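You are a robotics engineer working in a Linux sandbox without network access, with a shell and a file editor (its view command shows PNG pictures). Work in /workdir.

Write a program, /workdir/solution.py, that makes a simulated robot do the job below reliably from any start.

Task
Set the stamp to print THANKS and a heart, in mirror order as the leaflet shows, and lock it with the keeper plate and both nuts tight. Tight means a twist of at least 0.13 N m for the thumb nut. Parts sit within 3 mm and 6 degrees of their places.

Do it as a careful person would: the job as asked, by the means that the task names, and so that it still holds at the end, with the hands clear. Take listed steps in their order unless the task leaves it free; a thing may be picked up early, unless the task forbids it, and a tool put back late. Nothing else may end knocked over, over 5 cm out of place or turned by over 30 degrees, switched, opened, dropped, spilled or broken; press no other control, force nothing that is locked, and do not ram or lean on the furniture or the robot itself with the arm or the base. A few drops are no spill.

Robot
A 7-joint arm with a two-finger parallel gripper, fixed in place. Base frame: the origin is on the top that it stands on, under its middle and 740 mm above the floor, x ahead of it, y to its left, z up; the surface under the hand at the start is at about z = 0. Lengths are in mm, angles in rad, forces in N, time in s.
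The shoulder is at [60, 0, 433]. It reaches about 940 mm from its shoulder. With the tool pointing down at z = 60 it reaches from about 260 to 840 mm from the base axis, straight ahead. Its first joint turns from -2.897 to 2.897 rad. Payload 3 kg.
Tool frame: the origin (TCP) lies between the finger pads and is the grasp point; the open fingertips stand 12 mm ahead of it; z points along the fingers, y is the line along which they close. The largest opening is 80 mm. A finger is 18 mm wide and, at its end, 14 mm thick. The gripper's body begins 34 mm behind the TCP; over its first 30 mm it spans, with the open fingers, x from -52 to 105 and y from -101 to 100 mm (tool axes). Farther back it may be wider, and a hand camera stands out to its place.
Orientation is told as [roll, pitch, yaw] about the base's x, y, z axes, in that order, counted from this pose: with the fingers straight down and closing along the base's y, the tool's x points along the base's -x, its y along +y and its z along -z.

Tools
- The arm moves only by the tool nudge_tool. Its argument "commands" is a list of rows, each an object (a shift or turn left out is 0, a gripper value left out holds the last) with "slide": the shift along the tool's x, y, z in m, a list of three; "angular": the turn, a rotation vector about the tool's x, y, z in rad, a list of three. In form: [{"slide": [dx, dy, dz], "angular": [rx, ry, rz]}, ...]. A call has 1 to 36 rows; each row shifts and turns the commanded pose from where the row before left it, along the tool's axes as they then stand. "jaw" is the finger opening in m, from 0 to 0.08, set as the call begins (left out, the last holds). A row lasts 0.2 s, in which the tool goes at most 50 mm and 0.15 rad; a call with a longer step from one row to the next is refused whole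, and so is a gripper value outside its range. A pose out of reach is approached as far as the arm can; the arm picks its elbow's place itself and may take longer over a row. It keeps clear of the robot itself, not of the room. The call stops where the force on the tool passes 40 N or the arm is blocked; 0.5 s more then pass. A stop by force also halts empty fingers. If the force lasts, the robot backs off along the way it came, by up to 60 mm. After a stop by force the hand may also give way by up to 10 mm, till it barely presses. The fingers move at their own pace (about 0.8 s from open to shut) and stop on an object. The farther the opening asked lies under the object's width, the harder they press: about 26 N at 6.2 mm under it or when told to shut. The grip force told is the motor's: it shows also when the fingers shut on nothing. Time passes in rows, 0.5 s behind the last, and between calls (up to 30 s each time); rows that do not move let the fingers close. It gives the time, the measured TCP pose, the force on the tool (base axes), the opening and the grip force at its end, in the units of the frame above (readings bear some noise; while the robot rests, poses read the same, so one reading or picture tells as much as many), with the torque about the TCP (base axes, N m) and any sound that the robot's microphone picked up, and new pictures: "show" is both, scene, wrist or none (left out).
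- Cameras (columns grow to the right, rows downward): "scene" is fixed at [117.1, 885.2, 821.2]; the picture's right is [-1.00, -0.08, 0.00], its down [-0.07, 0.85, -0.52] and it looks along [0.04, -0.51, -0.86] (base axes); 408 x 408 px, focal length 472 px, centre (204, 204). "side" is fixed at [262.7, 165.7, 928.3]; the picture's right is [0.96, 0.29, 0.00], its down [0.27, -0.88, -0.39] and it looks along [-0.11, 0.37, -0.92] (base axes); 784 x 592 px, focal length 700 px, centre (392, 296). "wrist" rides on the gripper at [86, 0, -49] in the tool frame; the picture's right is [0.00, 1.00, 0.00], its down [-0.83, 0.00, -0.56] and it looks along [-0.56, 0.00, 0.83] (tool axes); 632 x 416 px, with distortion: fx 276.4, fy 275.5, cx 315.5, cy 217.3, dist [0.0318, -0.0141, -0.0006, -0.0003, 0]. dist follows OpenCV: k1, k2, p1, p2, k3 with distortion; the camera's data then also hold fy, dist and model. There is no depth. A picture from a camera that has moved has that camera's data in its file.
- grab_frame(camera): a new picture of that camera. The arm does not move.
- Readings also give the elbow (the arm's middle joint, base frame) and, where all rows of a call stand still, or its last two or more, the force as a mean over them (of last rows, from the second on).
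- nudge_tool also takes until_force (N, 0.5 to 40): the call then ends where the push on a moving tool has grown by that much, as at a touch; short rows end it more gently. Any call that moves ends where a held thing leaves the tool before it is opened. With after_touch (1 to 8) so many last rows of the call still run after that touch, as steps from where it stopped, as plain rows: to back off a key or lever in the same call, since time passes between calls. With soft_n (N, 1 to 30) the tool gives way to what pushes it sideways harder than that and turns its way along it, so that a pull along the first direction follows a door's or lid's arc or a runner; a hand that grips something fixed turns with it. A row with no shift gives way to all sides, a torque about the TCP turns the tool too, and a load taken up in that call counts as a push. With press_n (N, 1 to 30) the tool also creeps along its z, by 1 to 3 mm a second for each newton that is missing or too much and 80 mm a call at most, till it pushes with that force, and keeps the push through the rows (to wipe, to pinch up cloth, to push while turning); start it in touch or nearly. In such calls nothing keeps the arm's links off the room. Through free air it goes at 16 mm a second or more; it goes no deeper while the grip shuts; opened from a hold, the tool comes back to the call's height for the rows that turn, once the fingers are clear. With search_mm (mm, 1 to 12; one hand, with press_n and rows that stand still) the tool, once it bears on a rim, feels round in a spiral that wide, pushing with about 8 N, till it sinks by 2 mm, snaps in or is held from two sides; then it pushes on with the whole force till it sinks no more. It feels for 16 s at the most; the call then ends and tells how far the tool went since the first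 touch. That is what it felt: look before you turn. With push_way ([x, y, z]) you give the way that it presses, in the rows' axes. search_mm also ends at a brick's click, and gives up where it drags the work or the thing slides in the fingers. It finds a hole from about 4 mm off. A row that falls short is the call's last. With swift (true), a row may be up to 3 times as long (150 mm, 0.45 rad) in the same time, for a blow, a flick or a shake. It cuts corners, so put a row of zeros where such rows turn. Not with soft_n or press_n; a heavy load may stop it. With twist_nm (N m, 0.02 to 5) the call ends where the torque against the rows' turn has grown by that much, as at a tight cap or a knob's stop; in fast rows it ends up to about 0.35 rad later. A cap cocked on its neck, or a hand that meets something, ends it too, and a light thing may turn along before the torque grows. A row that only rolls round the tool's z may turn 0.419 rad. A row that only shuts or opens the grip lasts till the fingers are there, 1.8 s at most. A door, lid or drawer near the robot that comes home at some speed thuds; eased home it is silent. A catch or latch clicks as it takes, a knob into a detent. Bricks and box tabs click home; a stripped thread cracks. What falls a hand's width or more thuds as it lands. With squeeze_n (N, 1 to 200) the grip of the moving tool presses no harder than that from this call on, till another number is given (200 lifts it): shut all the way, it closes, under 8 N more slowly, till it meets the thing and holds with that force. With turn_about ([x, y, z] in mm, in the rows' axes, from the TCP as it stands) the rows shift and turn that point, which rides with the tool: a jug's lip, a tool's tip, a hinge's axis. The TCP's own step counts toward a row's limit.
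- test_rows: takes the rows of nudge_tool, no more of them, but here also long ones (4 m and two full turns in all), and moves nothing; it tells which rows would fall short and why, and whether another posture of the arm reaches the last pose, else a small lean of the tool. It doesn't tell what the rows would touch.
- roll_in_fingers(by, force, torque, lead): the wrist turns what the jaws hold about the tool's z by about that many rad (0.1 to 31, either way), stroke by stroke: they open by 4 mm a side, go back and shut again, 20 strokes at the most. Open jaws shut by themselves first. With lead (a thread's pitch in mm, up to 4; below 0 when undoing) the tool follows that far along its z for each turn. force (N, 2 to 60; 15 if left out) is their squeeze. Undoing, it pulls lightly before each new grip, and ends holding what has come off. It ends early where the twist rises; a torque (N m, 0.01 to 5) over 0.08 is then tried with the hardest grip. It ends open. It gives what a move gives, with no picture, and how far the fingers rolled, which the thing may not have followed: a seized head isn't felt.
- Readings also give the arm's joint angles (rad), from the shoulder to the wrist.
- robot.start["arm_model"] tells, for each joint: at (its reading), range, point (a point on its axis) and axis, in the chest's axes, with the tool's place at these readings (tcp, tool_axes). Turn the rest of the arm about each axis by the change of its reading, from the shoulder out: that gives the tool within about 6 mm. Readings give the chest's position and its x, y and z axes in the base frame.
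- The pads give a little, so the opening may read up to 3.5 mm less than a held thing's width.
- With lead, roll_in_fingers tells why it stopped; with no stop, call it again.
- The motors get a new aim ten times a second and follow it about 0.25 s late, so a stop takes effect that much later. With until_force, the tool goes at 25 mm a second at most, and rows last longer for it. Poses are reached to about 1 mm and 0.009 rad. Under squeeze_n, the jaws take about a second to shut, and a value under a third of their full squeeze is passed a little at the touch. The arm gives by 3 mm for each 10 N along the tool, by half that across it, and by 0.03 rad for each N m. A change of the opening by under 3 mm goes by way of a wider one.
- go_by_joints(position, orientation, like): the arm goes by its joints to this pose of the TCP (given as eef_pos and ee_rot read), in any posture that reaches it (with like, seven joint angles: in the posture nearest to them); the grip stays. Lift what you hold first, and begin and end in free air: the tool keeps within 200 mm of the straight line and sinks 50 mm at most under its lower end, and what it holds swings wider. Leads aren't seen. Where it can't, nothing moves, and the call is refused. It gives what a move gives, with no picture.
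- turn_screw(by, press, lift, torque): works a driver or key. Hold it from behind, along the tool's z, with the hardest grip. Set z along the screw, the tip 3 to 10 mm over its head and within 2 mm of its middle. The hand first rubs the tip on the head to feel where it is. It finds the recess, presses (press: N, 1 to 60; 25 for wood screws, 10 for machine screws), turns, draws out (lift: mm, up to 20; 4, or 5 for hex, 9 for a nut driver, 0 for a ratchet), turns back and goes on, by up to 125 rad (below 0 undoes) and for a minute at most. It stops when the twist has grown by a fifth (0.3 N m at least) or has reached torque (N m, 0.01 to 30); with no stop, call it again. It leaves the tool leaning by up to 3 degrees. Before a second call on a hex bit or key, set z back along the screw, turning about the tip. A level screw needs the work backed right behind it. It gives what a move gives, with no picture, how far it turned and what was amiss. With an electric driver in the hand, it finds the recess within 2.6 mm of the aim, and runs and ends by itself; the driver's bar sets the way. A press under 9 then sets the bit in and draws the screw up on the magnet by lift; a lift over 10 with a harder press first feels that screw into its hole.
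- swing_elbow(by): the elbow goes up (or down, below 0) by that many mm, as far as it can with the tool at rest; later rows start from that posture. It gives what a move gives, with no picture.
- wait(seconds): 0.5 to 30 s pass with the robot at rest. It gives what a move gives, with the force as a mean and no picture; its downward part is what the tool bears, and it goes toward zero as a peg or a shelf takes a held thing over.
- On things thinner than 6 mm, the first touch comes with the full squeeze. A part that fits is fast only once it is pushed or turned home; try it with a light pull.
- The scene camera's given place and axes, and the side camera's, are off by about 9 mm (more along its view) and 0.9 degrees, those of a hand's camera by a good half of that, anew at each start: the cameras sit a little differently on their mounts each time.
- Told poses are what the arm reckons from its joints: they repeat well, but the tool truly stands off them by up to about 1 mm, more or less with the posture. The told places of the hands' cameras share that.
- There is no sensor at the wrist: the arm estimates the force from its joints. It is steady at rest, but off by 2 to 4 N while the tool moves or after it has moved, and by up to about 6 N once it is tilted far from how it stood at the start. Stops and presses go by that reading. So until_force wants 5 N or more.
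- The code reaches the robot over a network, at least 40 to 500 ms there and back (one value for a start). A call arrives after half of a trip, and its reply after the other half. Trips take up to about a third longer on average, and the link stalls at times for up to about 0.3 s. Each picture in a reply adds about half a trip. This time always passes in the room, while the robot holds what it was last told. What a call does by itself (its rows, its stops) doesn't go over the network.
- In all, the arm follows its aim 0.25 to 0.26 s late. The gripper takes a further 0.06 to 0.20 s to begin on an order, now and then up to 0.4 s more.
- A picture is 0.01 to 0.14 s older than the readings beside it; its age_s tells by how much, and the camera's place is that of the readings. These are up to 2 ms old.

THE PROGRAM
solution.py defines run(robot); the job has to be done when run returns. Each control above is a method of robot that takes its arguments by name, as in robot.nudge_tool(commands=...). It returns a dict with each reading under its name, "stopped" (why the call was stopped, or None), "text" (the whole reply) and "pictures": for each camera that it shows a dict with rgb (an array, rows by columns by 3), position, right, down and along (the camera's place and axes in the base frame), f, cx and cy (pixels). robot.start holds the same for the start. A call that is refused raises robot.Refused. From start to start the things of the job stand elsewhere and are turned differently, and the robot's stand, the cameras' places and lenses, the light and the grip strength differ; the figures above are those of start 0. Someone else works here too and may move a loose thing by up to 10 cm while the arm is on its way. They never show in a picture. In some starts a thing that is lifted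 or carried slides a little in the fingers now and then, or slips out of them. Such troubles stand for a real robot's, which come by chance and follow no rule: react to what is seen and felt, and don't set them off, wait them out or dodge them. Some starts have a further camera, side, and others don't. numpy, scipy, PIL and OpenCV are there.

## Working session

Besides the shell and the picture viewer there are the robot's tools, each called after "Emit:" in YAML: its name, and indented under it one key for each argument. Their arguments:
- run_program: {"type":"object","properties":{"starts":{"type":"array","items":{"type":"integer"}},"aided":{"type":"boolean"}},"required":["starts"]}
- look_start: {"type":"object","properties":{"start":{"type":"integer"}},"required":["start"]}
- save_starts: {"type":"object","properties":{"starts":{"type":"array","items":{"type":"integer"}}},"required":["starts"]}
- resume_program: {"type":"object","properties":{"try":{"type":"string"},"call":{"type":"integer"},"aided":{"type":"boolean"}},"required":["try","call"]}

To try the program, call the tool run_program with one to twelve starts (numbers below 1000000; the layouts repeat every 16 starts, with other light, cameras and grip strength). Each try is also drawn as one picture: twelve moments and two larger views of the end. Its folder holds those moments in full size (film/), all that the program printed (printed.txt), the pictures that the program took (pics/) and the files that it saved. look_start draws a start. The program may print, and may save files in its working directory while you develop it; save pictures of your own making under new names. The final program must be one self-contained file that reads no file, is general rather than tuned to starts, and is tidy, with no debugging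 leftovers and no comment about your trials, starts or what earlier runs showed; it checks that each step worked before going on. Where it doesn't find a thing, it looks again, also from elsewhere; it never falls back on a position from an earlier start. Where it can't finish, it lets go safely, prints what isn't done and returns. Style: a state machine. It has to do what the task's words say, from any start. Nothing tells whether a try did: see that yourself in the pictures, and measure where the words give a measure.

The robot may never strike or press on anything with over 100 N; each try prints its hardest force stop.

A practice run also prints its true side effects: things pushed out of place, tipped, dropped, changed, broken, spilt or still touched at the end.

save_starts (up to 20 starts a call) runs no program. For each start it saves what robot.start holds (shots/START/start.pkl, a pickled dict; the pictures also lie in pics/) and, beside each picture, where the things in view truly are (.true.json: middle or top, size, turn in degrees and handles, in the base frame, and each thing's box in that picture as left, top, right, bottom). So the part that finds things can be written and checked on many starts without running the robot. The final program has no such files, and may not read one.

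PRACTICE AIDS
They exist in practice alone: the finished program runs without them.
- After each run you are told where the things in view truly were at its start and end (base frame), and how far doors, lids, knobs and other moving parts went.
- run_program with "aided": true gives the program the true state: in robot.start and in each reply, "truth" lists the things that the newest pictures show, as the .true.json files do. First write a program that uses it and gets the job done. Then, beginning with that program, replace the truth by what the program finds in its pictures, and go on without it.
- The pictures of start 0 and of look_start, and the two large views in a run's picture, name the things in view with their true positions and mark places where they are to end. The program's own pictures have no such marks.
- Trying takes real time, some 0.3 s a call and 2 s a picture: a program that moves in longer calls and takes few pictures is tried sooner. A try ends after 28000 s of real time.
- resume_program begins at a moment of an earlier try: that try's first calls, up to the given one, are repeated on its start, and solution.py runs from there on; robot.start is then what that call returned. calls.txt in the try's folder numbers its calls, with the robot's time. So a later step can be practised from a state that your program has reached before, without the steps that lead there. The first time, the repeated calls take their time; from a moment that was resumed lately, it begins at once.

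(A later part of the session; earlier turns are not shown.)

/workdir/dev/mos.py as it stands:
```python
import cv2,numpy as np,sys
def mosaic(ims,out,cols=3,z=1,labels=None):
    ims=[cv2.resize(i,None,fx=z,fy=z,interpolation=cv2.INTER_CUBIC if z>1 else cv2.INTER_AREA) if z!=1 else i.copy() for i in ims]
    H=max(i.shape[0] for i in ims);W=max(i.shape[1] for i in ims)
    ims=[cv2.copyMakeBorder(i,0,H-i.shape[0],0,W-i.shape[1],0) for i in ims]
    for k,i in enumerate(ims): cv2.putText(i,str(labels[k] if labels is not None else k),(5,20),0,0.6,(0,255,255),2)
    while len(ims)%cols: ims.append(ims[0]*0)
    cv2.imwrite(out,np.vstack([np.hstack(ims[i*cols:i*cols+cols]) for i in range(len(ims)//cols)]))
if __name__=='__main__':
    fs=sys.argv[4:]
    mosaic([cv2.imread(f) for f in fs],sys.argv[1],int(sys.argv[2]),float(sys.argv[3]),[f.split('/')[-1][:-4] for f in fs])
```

```bash
cd /workdir && cat dev/x11.py | head -30; cat dev/hook.py; cat > dev/x15.py <<'E'
from lib import *
import json
from PIL import Image
D='/workdir/runs/040_start110002/pics/'
S=pickle.load(open('/workdir/shots/2/start.pkl','rb'))
d=json.load(open(D+'221_wrist.json')); print(d)
K=np.array([[d['f'],0,d['cx']],[0,d['fy'],d['cy']],[0,0,1]])
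def ground(uv,z=0):
    n=cv2.undistortPoints(np.array([[uv]],float),K,np.array(d['dist']))[0,0]
    r=n[0]*np.array(d['right'])+n[1]*np.array(d['down'])+np.array(d['along'])
    p=np.array(d['position']); return p+r*(z-p[2])/r[2]
for n,uv in dict(LF=(158,97),LB=(233,293),RF=(479,143),RB=(386,307),blk=(328,262),wallL=(130,322),wallR=(500,340)).items(): print(n,ground(uv).round())
E
cd dev && python3 x15.py
```

```text
from lib import *
import json
R=Run('037_start60004'); job=R.job(30)
told=Camera(R.reply(0)).mount
def view(k,opening=30):
    f=f'/workdir/runs/036_start60004/pics/{k}_wrist'; j=json.load(open(f+'.json'))
    P=rigid(j['position']); P[:3,:3]=Rotation.from_matrix(np.array([j['right'],j['down'],j['along']]).T).as_matrix()
    s=stance_of(P@inv(told))
    return View(job.camera,{'eef_pos':s[:3],'ee_rot':s[3:],'grip_width':opening,'pictures':{'wrist':{'rgb':cv2.imread(f+'.png')[...,::-1]}}})
if __name__=='__main__':
  N=np.array([-157,427,10.])
  for k in (480,482,496,499,510,514,516):
    v=view(k,2); grid=Grid(v.ground(600),min(v.eye[2],420),1)
    out=[]
    for sc in (job.room.screens,[]):
        out.append([t.place[:2].round().tolist() for t in find_lumps(v,grid,0,sc) if apart(t.place,N)<40])
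    foot=v.eye+(N-v.eye)*v.eye[2]/(v.eye[2]-10)
    c,seen=v.flatten(Grid(foot,25,1),0,job.room.screens); w=warmth(c)>WARM
    print(k,out,grid.covers(N,0),w.sum(),(w&seen).sum(),np.percentile(redness(c)[w],[10,25,50]).round(2),np.median(warmth(c)[w]).round(2))


# ---- development hook ----
import pickle as _pickle, time as _time, traceback as _tb, os as _os, json as _json, io as _io
class _Logged:
    def __init__(s, robot):
        s._r = robot; s.Refused = robot.Refused; s.start = robot.start; s.log = []; s.base = 0; s._add('start', {}, robot.start)
    def _add(s, name, kw, reply):
        r = dict(reply)
        if r.get('pictures'):
            r['pictures'] = {c: {**p, 'rgb': cv2.imencode('.png', p['rgb'])[1]} for c, p in r['pictures'].items() if c == 'wrist'}
        s.log.append((name, kw, r))
    def __getattr__(s, name):
        f = getattr(s._r, name)
        def call(**kw):
            try: reply = f(**kw)
            except s.Refused as e:
                s.log.append((name, kw, str(e))); raise
            s._add(name, kw, reply); return reply
        return call
_LOG = _JOB = None
_SNAPS = []
def _plain(x):
    if isinstance(x, (Thing, Grip)): return {'__c': type(x).__name__, 'id': id(x), 'd': _plain(vars(x))}
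    if isinstance(x, Grid): return {'__c': 'Grid', 'id': id(x), 'd': dict(vars(x))}
    if isinstance(x, dict): return {k: _plain(v) for k, v in x.items()}
    if isinstance(x, (list, tuple)): return type(x)(_plain(v) for v in x)
    if isinstance(x, np.ndarray): return x.copy() if x.size < 1000 else x
    if isinstance(x, set): return set(x)
    return x
def _revive(x, seen):
    if isinstance(x, dict) and '__c' in x:
        if x['id'] not in seen:
            o = seen[x['id']] = object.__new__(globals()[x['__c']]); o.__dict__.update(_revive(x['d'], seen))
        return seen[x['id']]
    if isinstance(x, dict) and type(x) is dict: return {k: _revive(v, seen) for k, v in x.items()}
    if isinstance(x, (list, tuple)): return type(x)(_revive(v, seen) for v in x)
    return x
def _snapshot(job, state):
    return dict(call=_LOG.base + len(_LOG.log) - 1, state=state, aim=job.arm.aim.copy(), skeleton=vars(job.arm.skeleton), camera=_plain(vars(job.camera)), room=_plain(vars(job.room)),
                job=_plain({k: v for k, v in vars(job).items() if k not in ('robot', 'arm', 'room', 'camera', 'pairs')}))
def _restore(job, snap):
    seen = {}
    vars(job.camera).update(snap['camera']); vars(job.room).update(_revive(snap['room'], seen)); vars(job).update(_revive(snap['job'], seen))
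    vars(job.arm.skeleton).update(snap.get('skeleton', {}))
    if snap['aim'] is not None: job.arm.aim = snap['aim']
def dbg(*a):
    if _LOG is None: print(*[np.round(x, 2) if isinstance(x, (np.ndarray, float, np.floating)) else x for x in a]); return
    if a[0] == 'STATE': _SNAPS.append(_snapshot(_JOB, a[1]))
    with open('dbg.txt', 'a') as f:
        print(f'[{_LOG.base + len(_LOG.log)-1}]', *[np.round(x, 2) if isinstance(x, (np.ndarray, float, np.floating)) else x for x in a], file=f)
RESUME = None
#RESUME#
def run(robot):
    global _LOG, _JOB
    np.set_printoptions(precision=2, suppress=True, linewidth=200)
    _LOG = _Logged(robot)
    try:
        if RESUME is None:
            _JOB = Job(_LOG); _JOB.run()
        else:
            import base64, zlib
            snap = _pickle.loads(zlib.decompress(base64.b64decode(RESUME)))
            _LOG.base = snap['call']
            Camera.__init__ = Skeleton.__init__ = lambda s, reading: None
            _JOB = Job(_LOG); _restore(_JOB, snap)
            vars(_JOB.camera)['maps'] = cv2.initUndistortRectifyMap(_JOB.camera.lens, np.array([0.0318, -0.0141, -0.0006, -0.0003, 0]), None, _JOB.camera.lens, _JOB.camera.size, cv2.CV_32FC1)
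            if 'experiment' in globals(): experiment(_JOB)
            else: _JOB.run(State[snap['state']])
    except Exception: dbg(_tb.format_exc()); raise
    finally:
        _pickle.dump(_LOG.log, open('log.pkl', 'wb')); _pickle.dump(_SNAPS, open('snaps.pkl', 'wb'))
{'position': [-93.6, 362.6, 152.8], 'right': [-0.622, -0.783, -0.0046], 'down': [-0.5768, 0.4542, 0.679], 'along': [-0.5296, 0.4249, -0.7342], 'f': 276.4, 'cx': 315.5, 'cy': 217.3, 'fy': 275.5, 'dist': [0.0318, -0.0141, -0.0006, -0.0003, 0], 'model': 'radial', 'age_s': 0.015}
LF [-83. 463.   0.]
LB [-234.  581.    0.]
RF [-217.  337.    0.]
RB [-353.  473.    0.]
blk [-253.  476.    0.]
wallL [-201.  720.    0.]
wallR [-509.  401.   -0.]
```

```bash
cd /workdir && md5sum solution.py dev/final_v3.py
```

```text
b499af18c69ca2f4917e34cc7fb6fbca  solution.py
b499af18c69ca2f4917e34cc7fb6fbca  dev/final_v3.py
```

Emit:
run_program:
  starts: [160008,170009,180010,190011,200012,210013]

```text
start 160008: the program ran to its end; ended at 850 s after 529 calls; force stops 0; side effects: none; picture: runs/041_start160008/film.png
truly, at the start (base frame, mm): stamp frame middle [612.0, 248.0, 14.0], turned -6.0 degrees; letter t block middle [430.0, 338.0, 13.0], turned 90.0 degrees; letter h block middle [698.0, 30.0, 13.0], turned 109.0 degrees; letter a block middle [299.0, 401.0, 13.0], turned -107.0 degrees; letter n block middle [732.0, 95.0, 13.0], turned 44.0 degrees; letter k block middle [641.0, 336.0, 13.0], turned -108.0 degrees; letter s block middle [809.0, 295.0, 13.0], turned 6.0 degrees; heart block middle [516.0, 356.0, 13.0], turned 107.0 degrees; keeper plate middle [571.0, 136.0, 15.0], turned 4.0 degrees; thumb nut middle [372.0, 197.0, 6.0], turned -18.0 degrees; thumb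 nut middle [855.0, 254.0, 6.0], turned -32.0 degrees; plate rest middle [571.0, 136.0, 6.0], turned 4.0 degrees
truly, at the end (base frame, mm): stamp frame middle [612.0, 248.0, 14.0], turned -6.0 degrees; letter t block middle [666.0, 242.0, 21.0], turned -6.0 degrees; letter h block middle [648.0, 244.0, 21.0], turned -6.0 degrees; letter a block middle [630.0, 246.0, 21.0], turned -6.0 degrees; letter n block middle [612.0, 248.0, 21.0], turned -6.0 degrees; letter k block middle [595.0, 251.0, 21.0], turned -6.0 degrees; letter s block middle [577.0, 253.0, 21.0], turned 174.0 degrees; heart block middle [557.0, 255.0, 21.0], turned -6.0 degrees; keeper plate middle [611.0, 248.0, 16.0], turned -7.0 degrees; thumb nut middle [512.0, 259.0, 24.0], turned -20.0 degrees; thumb nut middle [711.0, 237.0, 24.0], turned -114.0 degrees; plate rest middle [571.0, 136.0, 6.0], turned 4.0 degrees; leaflet middle [626.0, 493.0, 133.0], turned 2.0 degrees; low diamond tile middle [240.0, 249.0, 7.0], turned -7.0 degrees; tall diamond tile middle [240.0, 169.0, 11.0], turned 2.0 degrees; tall diamond tile middle [240.0, 329.0, 11.0], turned 5.0 degrees
Setback in SET_BLOCK: stopped in row 8: the held thing left the tool; the commanded pose is now the measured one
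Twist on the first nut: about 0.25 N m
Twist on the second nut: about 0.33 N m
The stamp is set and locked.

start 170009: the program ran to its end; ended at 904 s after 602 calls; force stops 0; side effects: none; picture: runs/041_start170009/film.png
truly, at the start (base frame, mm): stamp frame middle [305.0, -310.0, 14.0], turned -88.0 degrees; letter t block middle [352.0, -109.0, 13.0], turned -157.0 degrees; letter h block middle [400.0, -267.0, 13.0], turned 148.0 degrees; letter a block middle [394.0, -165.0, 13.0], turned -130.0 degrees; letter n block middle [224.0, -472.0, 13.0], turned -142.0 degrees; letter k block middle [445.0, 14.0, 13.0], turned 101.0 degrees; letter s block middle [74.0, -325.0, 13.0], turned -26.0 degrees; heart block middle [378.0, -446.0, 13.0], turned -53.0 degrees; keeper plate middle [198.0, -280.0, 15.0], turned -80.0 degrees; thumb nut middle [96.0, -239.0, 6.0], turned -87.0 degrees; thumb nut middle [379.0, -573.0, 6.0], turned -161.0 degrees; leaflet middle [533.0, -332.0, 133.0], turned -90.0 degrees; tall diamond tile middle [379.0, 60.0, 11.0], turned -85.0 degrees; low diamond tile middle [299.0, 60.0, 7.0], turned -97.0 degrees; low diamond tile middle [379.0, 160.0, 7.0], turned -87.0 degrees; tall diamond tile middle [219.0, 60.0, 11.0], turned -88.0 degrees
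truly, at the end (base frame, mm): stamp frame middle [305.0, -312.0, 14.0], turned -89.0 degrees; letter t block middle [306.0, -366.0, 21.0], turned -89.0 degrees; letter h block middle [305.0, -348.0, 21.0], turned -89.0 degrees; letter a block middle [305.0, -330.0, 21.0], turned -89.0 degrees; letter n block middle [305.0, -312.0, 21.0], turned 91.0 degrees; letter k block middle [305.0, -294.0, 21.0], turned -89.0 degrees; letter s block middle [304.0, -276.0, 21.0], turned 91.0 degrees; heart block middle [304.0, -258.0, 21.0], turned -89.0 degrees; keeper plate middle [305.0, -311.0, 16.0], turned -89.0 degrees; thumb nut middle [306.0, -412.0, 24.0], turned -80.0 degrees; thumb nut middle [303.0, -212.0, 24.0], turned 174.0 degrees; plate rest middle [198.0, -280.0, 6.0], turned -80.0 degrees; leaflet middle [533.0, -332.0, 133.0], turned -90.0 degrees; low diamond tile middle [299.0, 60.0, 7.0], turned -97.0 degrees; tall diamond tile middle [379.0, 60.0, 11.0], turned -85.0 degrees; tall diamond tile middle [219.0, 60.0, 11.0], turned -88.0 degrees
Twist on the first nut: about 0.22 N m
Twist on the second nut: about 0.23 N m
The stamp is set and locked.

start 180010: the program ran to its end; ended at 1122 s after 605 calls; force stops 0; side effects: none; picture: runs/041_start180010/film.png
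truly, at the start (base frame, mm): stamp frame middle [507.0, 265.0, 14.0], turned -5.0 degrees; letter t block middle [294.0, 367.0, 13.0], turned 177.0 degrees; letter h block middle [734.0, 171.0, 13.0], turned 153.0 degrees; letter a block middle [317.0, 212.0, 13.0], turned 15.0 degrees; letter n block middle [709.0, 103.0, 13.0], turned 29.0 degrees; letter k block middle [478.0, 378.0, 13.0], turned 110.0 degrees; letter s block middle [618.0, 378.0, 13.0], turned -137.0 degrees; heart block middle [426.0, 353.0, 13.0], turned 125.0 degrees; keeper plate middle [465.0, 108.0, 15.0], turned -22.0 degrees; thumb nut middle [309.0, 87.0, 6.0], turned -8.0 degrees; thumb nut middle [621.0, 161.0, 6.0], turned 171.0 degrees; plate rest middle [465.0, 108.0, 6.0], turned -22.0 degrees
truly, at the end (base frame, mm): stamp frame middle [507.0, 266.0, 14.0], turned -5.0 degrees; letter t block middle [561.0, 261.0, 21.0], turned -5.0 degrees; letter h block middle [543.0, 263.0, 21.0], turned -5.0 degrees; letter a block middle [525.0, 264.0, 21.0], turned -5.0 degrees; letter n block middle [508.0, 266.0, 21.0], turned -5.0 degrees; letter k block middle [490.0, 267.0, 21.0], turned -5.0 degrees; letter s block middle [472.0, 269.0, 21.0], turned -5.0 degrees; heart block middle [453.0, 271.0, 21.0], turned -5.0 degrees; keeper plate middle [507.0, 266.0, 16.0], turned -5.0 degrees; thumb nut middle [408.0, 275.0, 24.0], turned -2.0 degrees; thumb nut middle [607.0, 257.0, 24.0], turned 166.0 degrees; plate rest middle [465.0, 108.0, 6.0], turned -22.0 degrees; leaflet middle [469.0, 526.0, 133.0], turned -1.0 degrees
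Setback in SET_BLOCK: the part has slid too far in the fingers
Setback in SET_BLOCK: stopped in row 11: the held thing left the tool; the commanded pose is now the measured one
Setback in SET_NUT: the part is not in the fingers as it was
Setback in SET_NUT: the nut does not take the thread this way up
Twist on the first nut: about 0.22 N m
Twist on the second nut: about 0.25 N m
The stamp is set and locked.

start 190011: the program ran to its end; ended at 804 s after 524 calls; force stops 0; side effects: none; picture: runs/041_start190011/film.png
truly, at the start (base frame, mm): stamp frame middle [549.0, 304.0, 14.0], turned -5.0 degrees; letter t block middle [451.0, 405.0, 13.0], turned -64.0 degrees; letter h block middle [763.0, 226.0, 13.0], turned -68.0 degrees; letter a block middle [505.0, 380.0, 13.0], turned -71.0 degrees; letter n block middle [821.0, 291.0, 13.0], turned 45.0 degrees; letter k block middle [388.0, 310.0, 13.0], turned -37.0 degrees; letter s block middle [685.0, 28.0, 13.0], turned 51.0 degrees; heart block middle [276.0, 357.0, 13.0], turned 95.0 degrees; keeper plate middle [550.0, 187.0, 15.0], turned -4.0 degrees; thumb nut middle [349.0, 190.0, 6.0], turned -1.0 degrees; thumb nut middle [721.0, 345.0, 6.0], turned -130.0 degrees; plate rest middle [550.0, 187.0, 6.0], turned -4.0 degrees
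truly, at the end (base frame, mm): stamp frame middle [551.0, 304.0, 14.0], turned -5.0 degrees; letter t block middle [605.0, 299.0, 21.0], turned -5.0 degrees; letter h block middle [588.0, 301.0, 21.0], turned 175.0 degrees; letter a block middle [570.0, 302.0, 21.0], turned -5.0 degrees; letter n block middle [552.0, 304.0, 21.0], turned -5.0 degrees; letter k block middle [534.0, 305.0, 21.0], turned -5.0 degrees; letter s block middle [516.0, 307.0, 21.0], turned -5.0 degrees; heart block middle [497.0, 309.0, 21.0], turned -5.0 degrees; keeper plate middle [550.0, 304.0, 16.0], turned -5.0 degrees; thumb nut middle [451.0, 312.0, 24.0], turned -37.0 degrees; thumb nut middle [650.0, 295.0, 24.0], turned -160.0 degrees; plate rest middle [550.0, 187.0, 6.0], turned -4.0 degrees; leaflet middle [571.0, 563.0, 133.0], turned -1.0 degrees; low diamond tile middle [190.0, 299.0, 7.0], turned -7.0 degrees; tall diamond tile middle [190.0, 219.0, 11.0], turned 2.0 degrees; tall diamond tile middle [190.0, 379.0, 11.0], turned 5.0 degrees
Twist on the first nut: about 0.25 N m
Twist on the second nut: about 0.24 N m
The stamp is set and locked.

start 200012: the program ran to its end; ended at 891 s after 526 calls; force stops 0; side effects: none; picture: runs/041_start200012/film.png
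truly, at the start (base frame, mm): stamp frame middle [217.0, 573.0, 14.0], turned 50.0 degrees; letter t block middle [111.0, 610.0, 13.0], turned -15.0 degrees; letter h block middle [558.0, 578.0, 13.0], turned 103.0 degrees; letter a block middle [39.0, 502.0, 13.0], turned 99.0 degrees; letter n block middle [435.0, 659.0, 13.0], turned -17.0 degrees; letter k block middle [66.0, 403.0, 13.0], turned 37.0 degrees; letter s block middle [370.0, 489.0, 13.0], turned -82.0 degrees; heart block middle [304.0, 725.0, 13.0], turned 76.0 degrees; keeper plate middle [309.0, 531.0, 15.0], turned 47.0 degrees; thumb nut middle [199.0, 379.0, 6.0], turned 39.0 degrees; thumb nut middle [487.0, 471.0, 6.0], turned -20.0 degrees; plate rest middle [309.0, 531.0, 6.0], turned 47.0 degrees; tall diamond tile middle [50.0, 289.0, 11.0], turned 47.0 degrees; low diamond tile middle [-6.0, 346.0, 7.0], turned 38.0 degrees; tall diamond tile middle [-63.0, 402.0, 11.0], turned 50.0 degrees; tall diamond tile middle [-21.0, 218.0, 11.0], turned 53.0 degrees
truly, at the end (base frame, mm): stamp frame middle [218.0, 573.0, 14.0], turned 50.0 degrees; letter t block middle [253.0, 615.0, 21.0], turned 50.0 degrees; letter h block middle [241.0, 601.0, 21.0], turned -130.0 degrees; letter a block middle [230.0, 587.0, 21.0], turned 50.0 degrees; letter n block middle [218.0, 573.0, 21.0], turned 50.0 degrees; letter k block middle [206.0, 560.0, 21.0], turned 50.0 degrees; letter s block middle [195.0, 546.0, 21.0], turned -130.0 degrees; heart block middle [182.0, 531.0, 21.0], turned 50.0 degrees; keeper plate middle [217.0, 573.0, 16.0], turned 50.0 degrees; thumb nut middle [153.0, 496.0, 24.0], turned -3.0 degrees; thumb nut middle [283.0, 649.0, 24.0], turned -28.0 degrees;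 plate rest middle [309.0, 531.0, 6.0], turned 47.0 degrees; leaflet middle [48.0, 776.0, 133.0], turned 45.0 degrees; low diamond tile middle [-6.0, 346.0, 7.0], turned 38.0 degrees; tall diamond tile middle [-63.0, 402.0, 11.0], turned 50.0 degrees; tall diamond tile middle [50.0, 289.0, 11.0], turned 47.0 degrees
Twist on the first nut: about 0.18 N m
Twist on the second nut: about 0.35 N m
The stamp is set and locked.

start 210013: the program ran to its end; ended at 766 s after 449 calls; force stops 0; side effects: none; picture: runs/041_start210013/film.png
truly, at the start (base frame, mm): stamp frame middle [506.0, 245.0, 14.0], turned 5.0 degrees; letter t block middle [355.0, 368.0, 13.0], turned 129.0 degrees; letter h block middle [700.0, 309.0, 13.0], turned -146.0 degrees; letter a block middle [444.0, 75.0, 13.0], turned 31.0 degrees; letter n block middle [791.0, 169.0, 13.0], turned 40.0 degrees; letter k block middle [518.0, 344.0, 13.0], turned -123.0 degrees; letter s block middle [614.0, 361.0, 13.0], turned 98.0 degrees; heart block middle [347.0, 289.0, 13.0], turned 78.0 degrees; keeper plate middle [490.0, 154.0, 15.0], turned 0.0 degrees; thumb nut middle [340.0, 240.0, 6.0], turned -133.0 degrees; thumb nut middle [681.0, 158.0, 6.0], turned -42.0 degrees; leaflet middle [436.0, 521.0, 133.0], turned 2.0 degrees; plate rest middle [490.0, 154.0, 6.0], turned 0.0 degrees
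truly, at the end (base frame, mm): stamp frame middle [506.0, 244.0, 14.0], turned 5.0 degrees; letter t block middle [560.0, 249.0, 21.0], turned 5.0 degrees; letter h block middle [542.0, 247.0, 21.0], turned -175.0 degrees; letter a block middle [524.0, 246.0, 21.0], turned 4.0 degrees; letter n block middle [506.0, 245.0, 21.0], turned 5.0 degrees; letter k block middle [488.0, 243.0, 21.0], turned 5.0 degrees; letter s block middle [470.0, 242.0, 21.0], turned 5.0 degrees; heart block middle [451.0, 240.0, 21.0], turned 5.0 degrees; keeper plate middle [505.0, 245.0, 16.0], turned 4.0 degrees; thumb nut middle [406.0, 236.0, 24.0], turned -150.0 degrees; thumb nut middle [605.0, 252.0, 24.0], turned -61.0 degrees; plate rest middle [490.0, 154.0, 6.0], turned 0.0 degrees; leaflet middle [436.0, 521.0, 133.0], turned 2.0 degrees; low diamond tile middle [140.0, 249.0, 7.0], turned -7.0 degrees; tall diamond tile middle [140.0, 169.0, 11.0], turned 2.0 degrees
Twist on the first nut: about 0.20 N m
Twist on the second nut: about 0.26 N m
The stamp is set and locked.
```

View /workdir/runs/041_start180010/film.png

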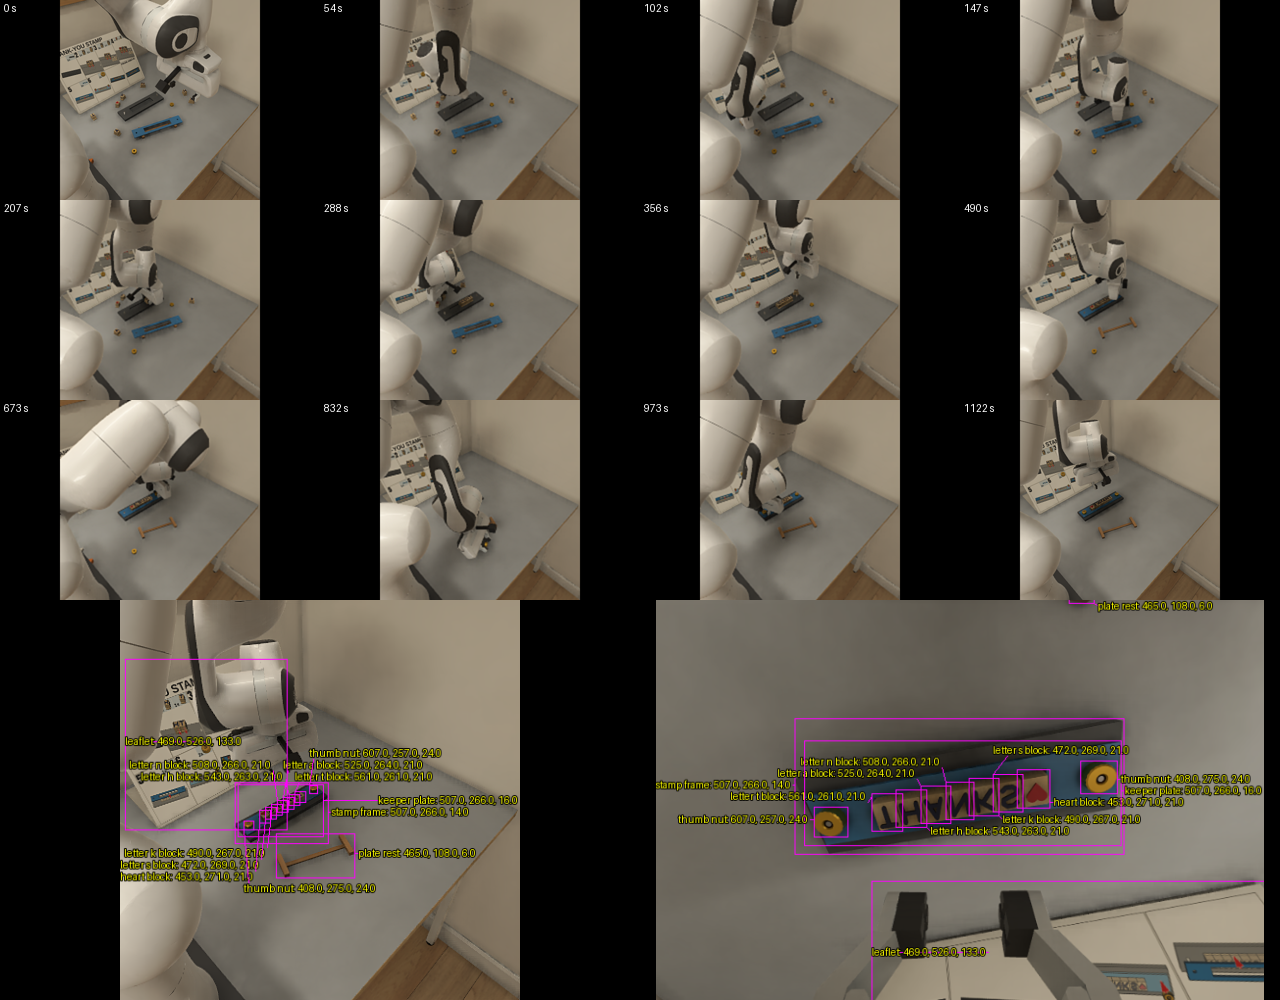

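Emit:
run_program:
  starts: [220014,230015,240001,250005]

```text
start 220014: the program ran to its end; ended at 1150 s after 691 calls; force stops 0; side effects: none; picture: runs/042_start220014/film.png
truly, at the start (base frame, mm): stamp frame middle [574.0, 249.0, 14.0], turned 5.0 degrees; letter t block middle [402.0, 267.0, 13.0], turned -155.0 degrees; letter h block middle [765.0, 193.0, 13.0], turned 61.0 degrees; letter a block middle [768.0, 135.0, 13.0], turned -125.0 degrees; letter n block middle [720.0, 97.0, 13.0], turned -161.0 degrees; letter k block middle [440.0, 348.0, 13.0], turned -114.0 degrees; letter s block middle [708.0, 155.0, 13.0], turned -167.0 degrees; heart block middle [344.0, 350.0, 13.0], turned 156.0 degrees; keeper plate middle [560.0, 116.0, 15.0], turned 2.0 degrees; thumb nut middle [357.0, 242.0, 6.0], turned -169.0 degrees; thumb nut middle [659.0, 325.0, 6.0], turned -122.0 degrees; plate rest middle [560.0, 116.0, 6.0], turned 2.0 degrees; leaflet middle [585.0, 495.0, 133.0], turned 1.0 degrees; low diamond tile middle [240.0, 249.0, 7.0], turned -7.0 degrees; tall diamond tile middle [240.0, 329.0, 11.0], turned 5.0 degrees; tall diamond tile middle [240.0, 169.0, 11.0], turned 2.0 degrees
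truly, at the end (base frame, mm): stamp frame middle [575.0, 250.0, 14.0], turned 3.0 degrees; letter t block middle [630.0, 254.0, 21.0], turned 3.0 degrees; letter h block middle [612.0, 253.0, 21.0], turned -177.0 degrees; letter a block middle [594.0, 252.0, 21.0], turned 3.0 degrees; letter n block middle [576.0, 251.0, 21.0], turned -177.0 degrees; letter k block middle [558.0, 249.0, 21.0], turned 3.0 degrees; letter s block middle [540.0, 248.0, 21.0], turned 3.0 degrees; heart block middle [520.0, 247.0, 21.0], turned 3.0 degrees; keeper plate middle [576.0, 251.0, 16.0], turned 3.0 degrees; thumb nut middle [475.0, 244.0, 24.0], turned 169.0 degrees; thumb nut middle [675.0, 256.0, 24.0], turned -147.0 degrees; plate rest middle [560.0, 116.0, 6.0], turned 2.0 degrees; leaflet middle [585.0, 495.0, 133.0], turned 1.0 degrees; low diamond tile middle [240.0, 249.0, 7.0], turned -7.0 degrees; tall diamond tile middle [240.0, 329.0, 11.0], turned 5.0 degrees; tall diamond tile middle [240.0, 169.0, 11.0], turned 2.0 degrees
Twist on the first nut: about 0.18 N m
Twist on the second nut: about 0.17 N m
The stamp is set and locked.

start 230015: the program ran to its end; ended at 852 s after 539 calls; force stops 0; side effects: none; picture: runs/042_start230015/film.png
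truly, at the start (base frame, mm): stamp frame middle [415.0, -314.0, 14.0], turned 111.0 degrees; letter t block middle [278.0, 91.0, 13.0], turned 127.0 degrees; letter h block middle [266.0, -97.0, 13.0], turned 71.0 degrees; letter a block middle [412.0, 86.0, 13.0], turned -84.0 degrees; letter n block middle [383.0, 47.0, 13.0], turned 48.0 degrees; letter k block middle [447.0, 47.0, 13.0], turned -125.0 degrees; letter s block middle [612.0, -44.0, 13.0], turned -76.0 degrees; heart block middle [507.0, 85.0, 13.0], turned 46.0 degrees; keeper plate middle [324.0, -37.0, 15.0], turned -44.0 degrees; thumb nut middle [477.0, -84.0, 6.0], turned -114.0 degrees; thumb nut middle [439.0, -45.0, 6.0], turned -65.0 degrees; leaflet middle [656.0, 115.0, 133.0], turned -46.0 degrees; tall diamond tile middle [226.0, 310.0, 11.0], turned -40.0 degrees; plate rest middle [324.0, -37.0, 6.0], turned -44.0 degrees; low diamond tile middle [169.0, 254.0, 7.0], turned -52.0 degrees
truly, at the end (base frame, mm): stamp frame middle [413.0, -315.0, 14.0], turned 110.0 degrees; letter t block middle [432.0, -367.0, 21.0], turned -70.0 degrees; letter h block middle [426.0, -350.0, 21.0], turned -70.0 degrees; letter a block middle [419.0, -333.0, 21.0], turned -70.0 degrees; letter n block middle [413.0, -316.0, 21.0], turned 110.0 degrees; letter k block middle [407.0, -299.0, 21.0], turned -70.0 degrees; letter s block middle [401.0, -282.0, 21.0], turned 110.0 degrees; heart block middle [394.0, -264.0, 21.0], turned -70.0 degrees; keeper plate middle [413.0, -315.0, 16.0], turned -70.0 degrees; thumb nut middle [447.0, -409.0, 24.0], turned -123.0 degrees; thumb nut middle [379.0, -221.0, 24.0], turned -71.0 degrees; plate rest middle [323.0, -36.0, 6.0], turned -44.0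 degrees
Twist on the first nut: about 0.23 N m
Twist on the second nut: about 0.22 N m
The stamp is set and locked.

start 240001: the program ran to its end; ended at 790 s after 488 calls; force stops 0; side effects: none; picture: runs/042_start240001/film.png
truly, at the start (base frame, mm): stamp frame middle [347.0, 314.0, 14.0], turned -1.0 degrees; letter t block middle [55.0, 478.0, 13.0], turned -177.0 degrees; letter h block middle [306.0, 102.0, 13.0], turned -112.0 degrees; letter a block middle [163.0, 390.0, 13.0], turned 40.0 degrees; letter n block middle [443.0, 67.0, 13.0], turned 151.0 degrees; letter k block middle [338.0, 386.0, 13.0], turned -47.0 degrees; letter s block middle [579.0, 265.0, 13.0], turned -158.0 degrees; heart block middle [256.0, 396.0, 13.0], turned 113.0 degrees; keeper plate middle [343.0, 217.0, 15.0], turned 3.0 degrees; thumb nut middle [146.0, 297.0, 6.0], turned 129.0 degrees; thumb nut middle [503.0, 344.0, 6.0], turned 102.0 degrees; leaflet middle [364.0, 546.0, 133.0], turned 2.0 degrees; tall diamond tile middle [-10.0, 379.0, 11.0], turned 5.0 degrees; low diamond tile middle [-10.0, 299.0, 7.0], turned -7.0 degrees; tall diamond tile middle [-10.0, 219.0, 11.0], turned 2.0 degrees; plate rest middle [343.0, 217.0, 6.0], turned 3.0 degrees
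truly, at the end (base frame, mm): stamp frame middle [347.0, 312.0, 14.0], turned -1.0 degrees; letter t block middle [402.0, 311.0, 21.0], turned -1.0 degrees; letter h block middle [384.0, 311.0, 21.0], turned 179.0 degrees; letter a block middle [366.0, 311.0, 21.0], turned -1.0 degrees; letter n block middle [348.0, 312.0, 21.0], turned -1.0 degrees; letter k block middle [330.0, 312.0, 21.0], turned -1.0 degrees; letter s block middle [312.0, 313.0, 21.0], turned -1.0 degrees; heart block middle [293.0, 313.0, 21.0], turned -1.0 degrees; keeper plate middle [347.0, 312.0, 16.0], turned -1.0 degrees; thumb nut middle [247.0, 314.0, 24.0], turned 102.0 degrees; thumb nut middle [447.0, 310.0, 24.0], turned 87.0 degrees; plate rest middle [343.0, 217.0, 6.0], turned 3.0 degrees; leaflet middle [364.0, 546.0, 133.0], turned 2.0 degrees; low diamond tile middle [-10.0, 299.0, 7.0], turned -7.0 degrees; tall diamond tile middle [-10.0, 379.0, 11.0], turned 5.0 degrees; tall diamond tile middle [-10.0, 219.0, 11.0], turned 2.0 degrees
Twist on the first nut: about 0.21 N m
Twist on the second nut: about 0.21 N m
The stamp is set and locked.

start 250005: the program ran to its end; ended at 737 s after 484 calls; force stops 0; side effects: none; picture: runs/042_start250005/film.png
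truly, at the start (base frame, mm): stamp frame middle [46.0, 396.0, 14.0], turned 40.0 degrees; letter t block middle [-37.0, 253.0, 13.0], turned 125.0 degrees; letter h block middle [84.0, 559.0, 13.0], turned 173.0 degrees; letter a block middle [32.0, 502.0, 13.0], turned 128.0 degrees; letter n block middle [142.0, 576.0, 13.0], turned 42.0 degrees; letter k block middle [203.0, 235.0, 13.0], turned -129.0 degrees; letter s block middle [316.0, 370.0, 13.0], turned 165.0 degrees; heart block middle [-18.0, 448.0, 13.0], turned -23.0 degrees; keeper plate middle [165.0, 344.0, 15.0], turned 43.0 degrees; thumb nut middle [-92.0, 277.0, 6.0], turned 74.0 degrees; thumb nut middle [215.0, 503.0, 6.0], turned -5.0 degrees; plate rest middle [165.0, 344.0, 6.0], turned 43.0 degrees
truly, at the end (base frame, mm): stamp frame middle [48.0, 396.0, 14.0], turned 40.0 degrees; letter t block middle [90.0, 432.0, 21.0], turned 40.0 degrees; letter h block middle [76.0, 420.0, 21.0], turned 40.0 degrees; letter a block middle [63.0, 409.0, 21.0], turned 40.0 degrees; letter n block middle [49.0, 397.0, 21.0], turned -140.0 degrees; letter k block middle [35.0, 385.0, 21.0], turned 40.0 degrees; letter s block middle [21.0, 374.0, 21.0], turned 40.0 degrees; heart block middle [7.0, 362.0, 21.0], turned 40.0 degrees; keeper plate middle [47.0, 396.0, 16.0], turned 40.0 degrees; thumb nut middle [-28.0, 332.0, 24.0], turned 22.0 degrees; thumb nut middle [125.0, 461.0, 24.0], turned -50.0 degrees; plate rest middle [165.0, 344.0, 6.0], turned 43.0 degrees; leaflet middle [-119.0, 587.0, 133.0], turned 44.0 degrees; low diamond tile middle [-183.0, 169.0, 7.0], turned 38.0 degrees; tall diamond tile middle [-240.0, 226.0, 11.0], turned 50.0 degrees; low diamond tile middle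 [-254.0, 98.0, 7.0], turned 41.0 degrees
Twist on the first nut: about 0.17 N m
Twist on the second nut: about 0.28 N m
The stamp is set and locked.
```

```bash
cd /workdir && ls runs/042_start230015/pics | grep wrist.png | head -16 | tr '\n' ' ' && python3 -c "
import glob,json,numpy as np,cv2
fs=sorted(glob.glob('runs/042_start230015/pics/*_wrist.png'))
out=[]
c=np.array([415,-314,14.]); a=np.radians(111)
ex=np.array([np.cos(a),np.sin(a),0]); ey=np.array([-np.sin(a),np.cos(a),0])
for f in fs[:18]:
    d=json.load(open(f[:-4]+'.json'))
    if np.linalg.norm(np.array(d['position'])-c)>260: continue
    u,v=np.meshgrid(np.arange(-150,150,.25),np.arange(40,-40,-.25))
    P=c+u[...,None]*ex+v[...,None]*ey-np.array(d['position'])
    Q=P@np.array([d['right'],d['down'],d['along']]).T
    K=np.array([[d['f'],0,d['cx']],[0,d['fy'],d['cy']],[0,0,1]])
    uv=cv2.projectPoints(Q.reshape(-1,3),np.zeros(3),np.zeros(3),K,np.array(d['dist']))[0].reshape(*u.shape,2).astype(np.float32)
    im=cv2.remap(cv2.imread(f),uv[...,0],uv[...,1],cv2.INTER_CUBIC)
    out.append((255*(im/255.)**0.6).astype(np.uint8))
cv2.imwrite('/tmp/v.png',np.vstack(out[:4])); print(len(out))
"
```

```text
000_wrist.png 002_wrist.png 004_wrist.png 005_wrist.png 006_wrist.png 008_wrist.png 009_wrist.png 012_wrist.png 015_wrist.png 017_wrist.png 020_wrist.png 023_wrist.png 034_wrist.png 037_wrist.png 044_wrist.png 060_wrist.png 10
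```

View /tmp/v.png

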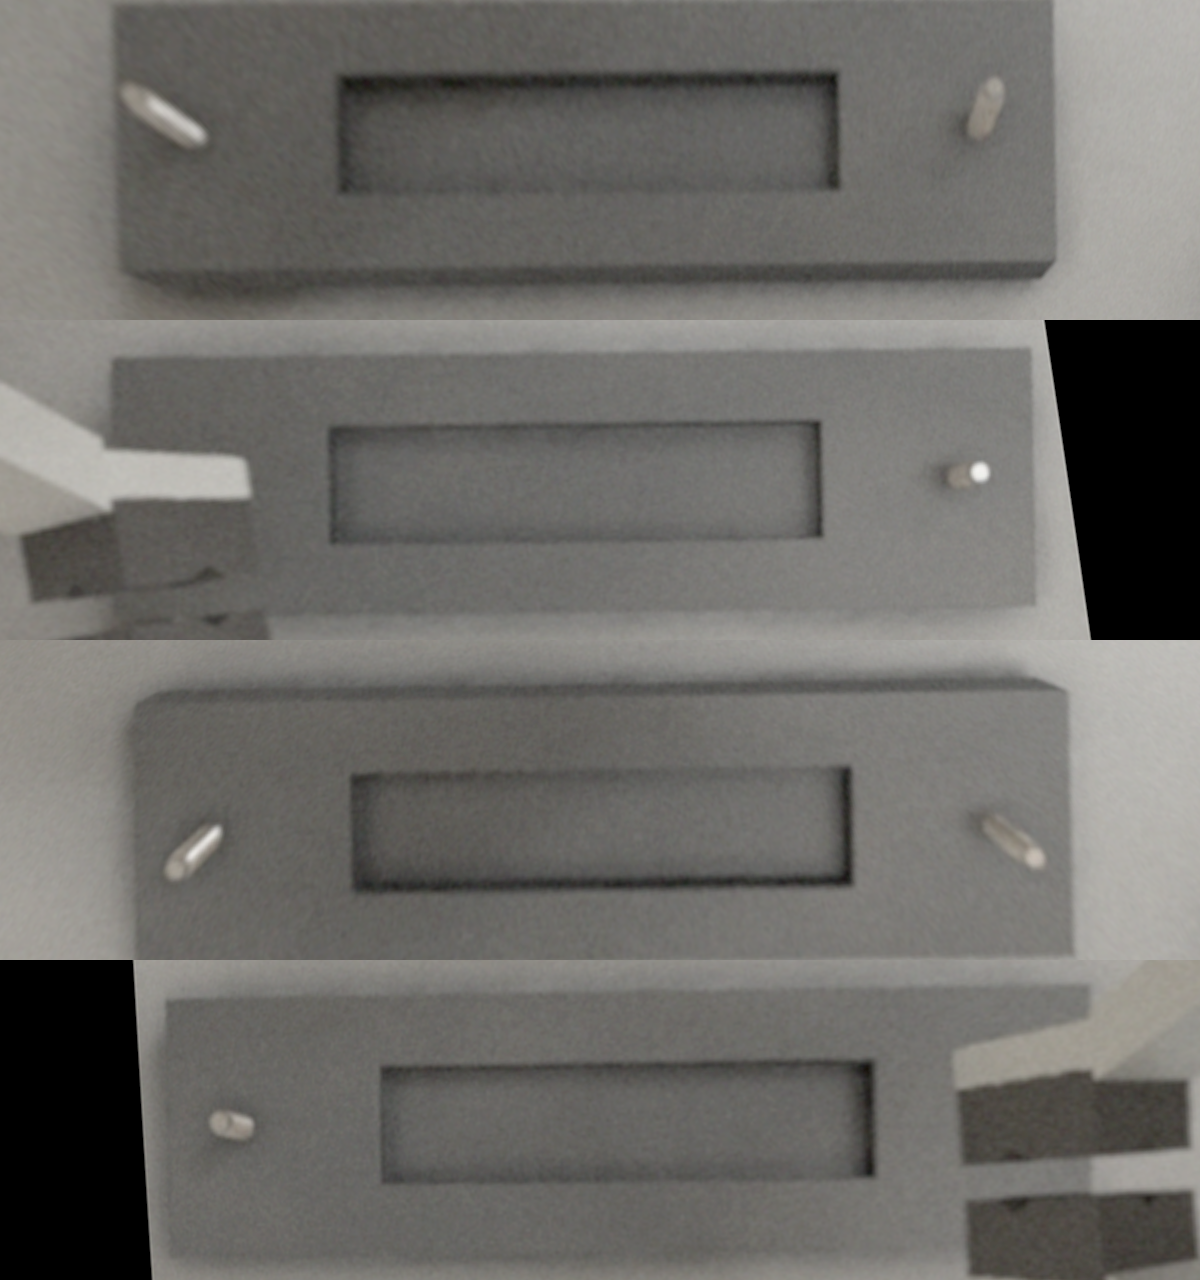

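View /workdir/runs/042_start230015/film.png

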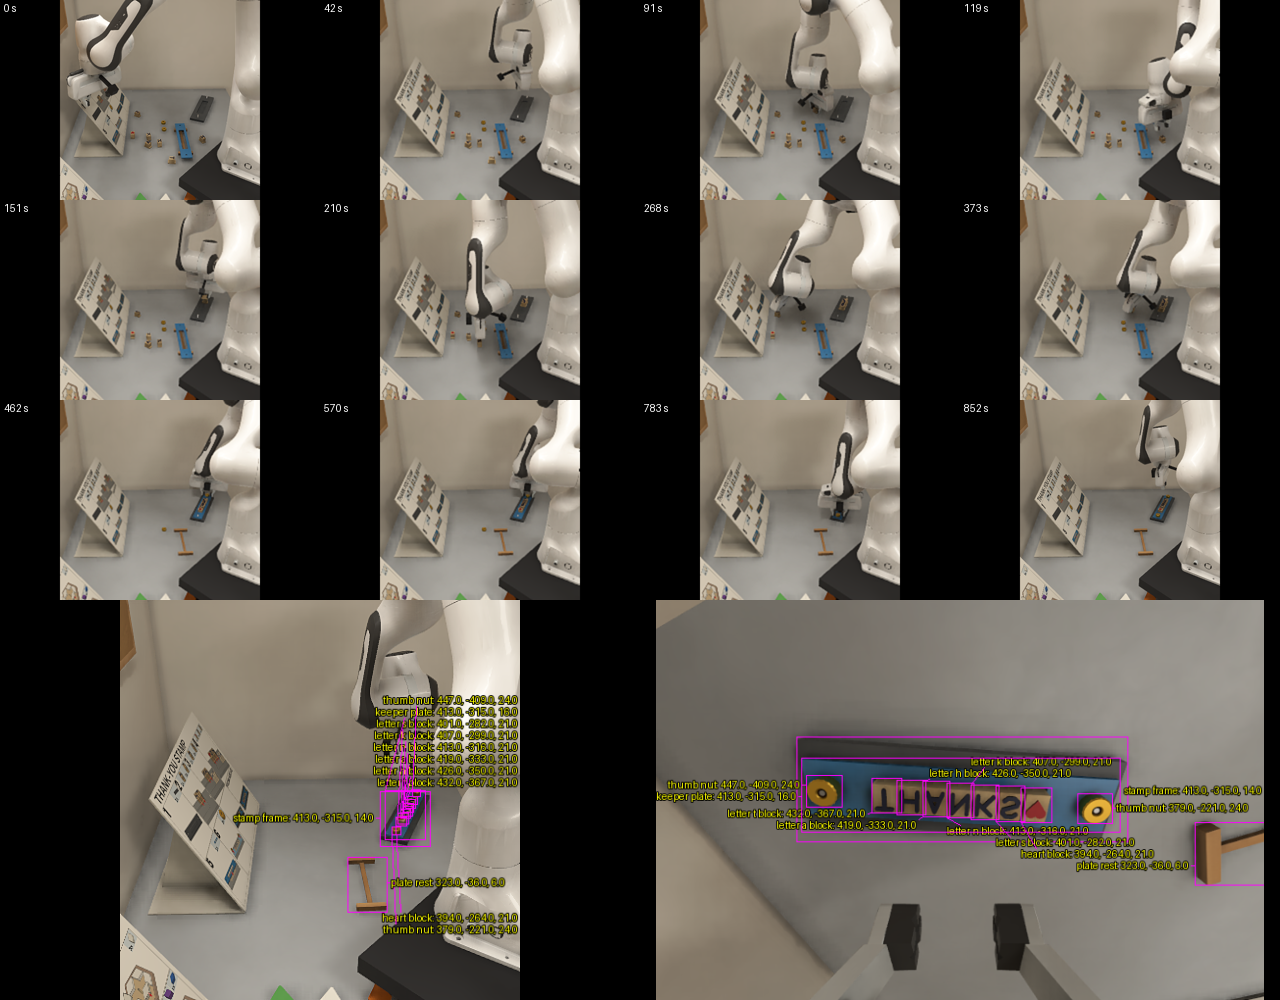

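```bash
cd /workdir && md5sum solution.py dev/final_v3.py runs/042_start250005/solution.py && python3 -m py_compile solution.py && grep -nE "dbg|open\(|pickle|truth|imread|imwrite|start [0-9]" solution.py; grep -n "^import\|^from" solution.py; for d in runs/04[012]_*; do echo "$d: $(grep -v Twist $d/printed.txt | uniq -c | tr -s ' ' | cut -c1-100 | tr '\n' '|')"; done; cat runs/04[012]_*/printed.txt | grep -o "about 0\.[0-9]*" | sort | sed -n '1p;$p'
```

```text
b499af18c69ca2f4917e34cc7fb6fbca  solution.py
b499af18c69ca2f4917e34cc7fb6fbca  dev/final_v3.py
b499af18c69ca2f4917e34cc7fb6fbca  runs/042_start250005/solution.py
6:import functools
7:import itertools
8:from dataclasses import dataclass, field, replace
9:from enum import Enum, auto
11:import cv2
12:import numpy as np
13:from numpy.linalg import inv, norm
14:from scipy.optimize import least_squares
15:from scipy.spatial import ConvexHull
16:from scipy.spatial.transform import Rotation
runs/040_start100000:  1 The stamp is set and locked.|
runs/040_start110002:  1 Setback in GRIP: the fingers shut to 0.0 mm| 22 Setback in APPROACH: no grip has room| 1 Not done: the heart block, the plate, the first nut, the second nut|
runs/040_start120003:  1 Setback in SET_PLATE: stopped in row 7: the held thing left the tool; the commanded pose is now t| 1 The stamp is set and locked.|
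runs/040_start130004:  1 Setback in SET_PLATE: the part does not go down into its place| 1 The stamp is set and locked.|
runs/040_start140006:  1 The stamp is set and locked.|
runs/040_start150007:  1 The stamp is set and locked.|
runs/041_start160008:  1 Setback in SET_BLOCK: stopped in row 8: the held thing left the tool; the commanded pose is now t| 1 The stamp is set and locked.|
runs/041_start170009:  1 The stamp is set and locked.|
runs/041_start180010:  1 Setback in SET_BLOCK: the part has slid too far in the fingers| 1 Setback in SET_BLOCK: stopped in row 11: the held thing left the tool; the commanded pose is now | 1 Setback in SET_NUT: the part is not in the fingers as it was| 1 Setback in SET_NUT: the nut does not take the thread this way up| 1 The stamp is set and locked.|
runs/041_start190011:  1 The stamp is set and locked.|
runs/041_start200012:  1 The stamp is set and locked.|
runs/041_start210013:  1 The stamp is set and locked.|
runs/042_start220014:  1 The stamp is set and locked.|
runs/042_start230015:  1 The stamp is set and locked.|
runs/042_start240001:  1 The stamp is set and locked.|
runs/042_start250005:  1 The stamp is set and locked.|
about 0.16
about 0.35
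```

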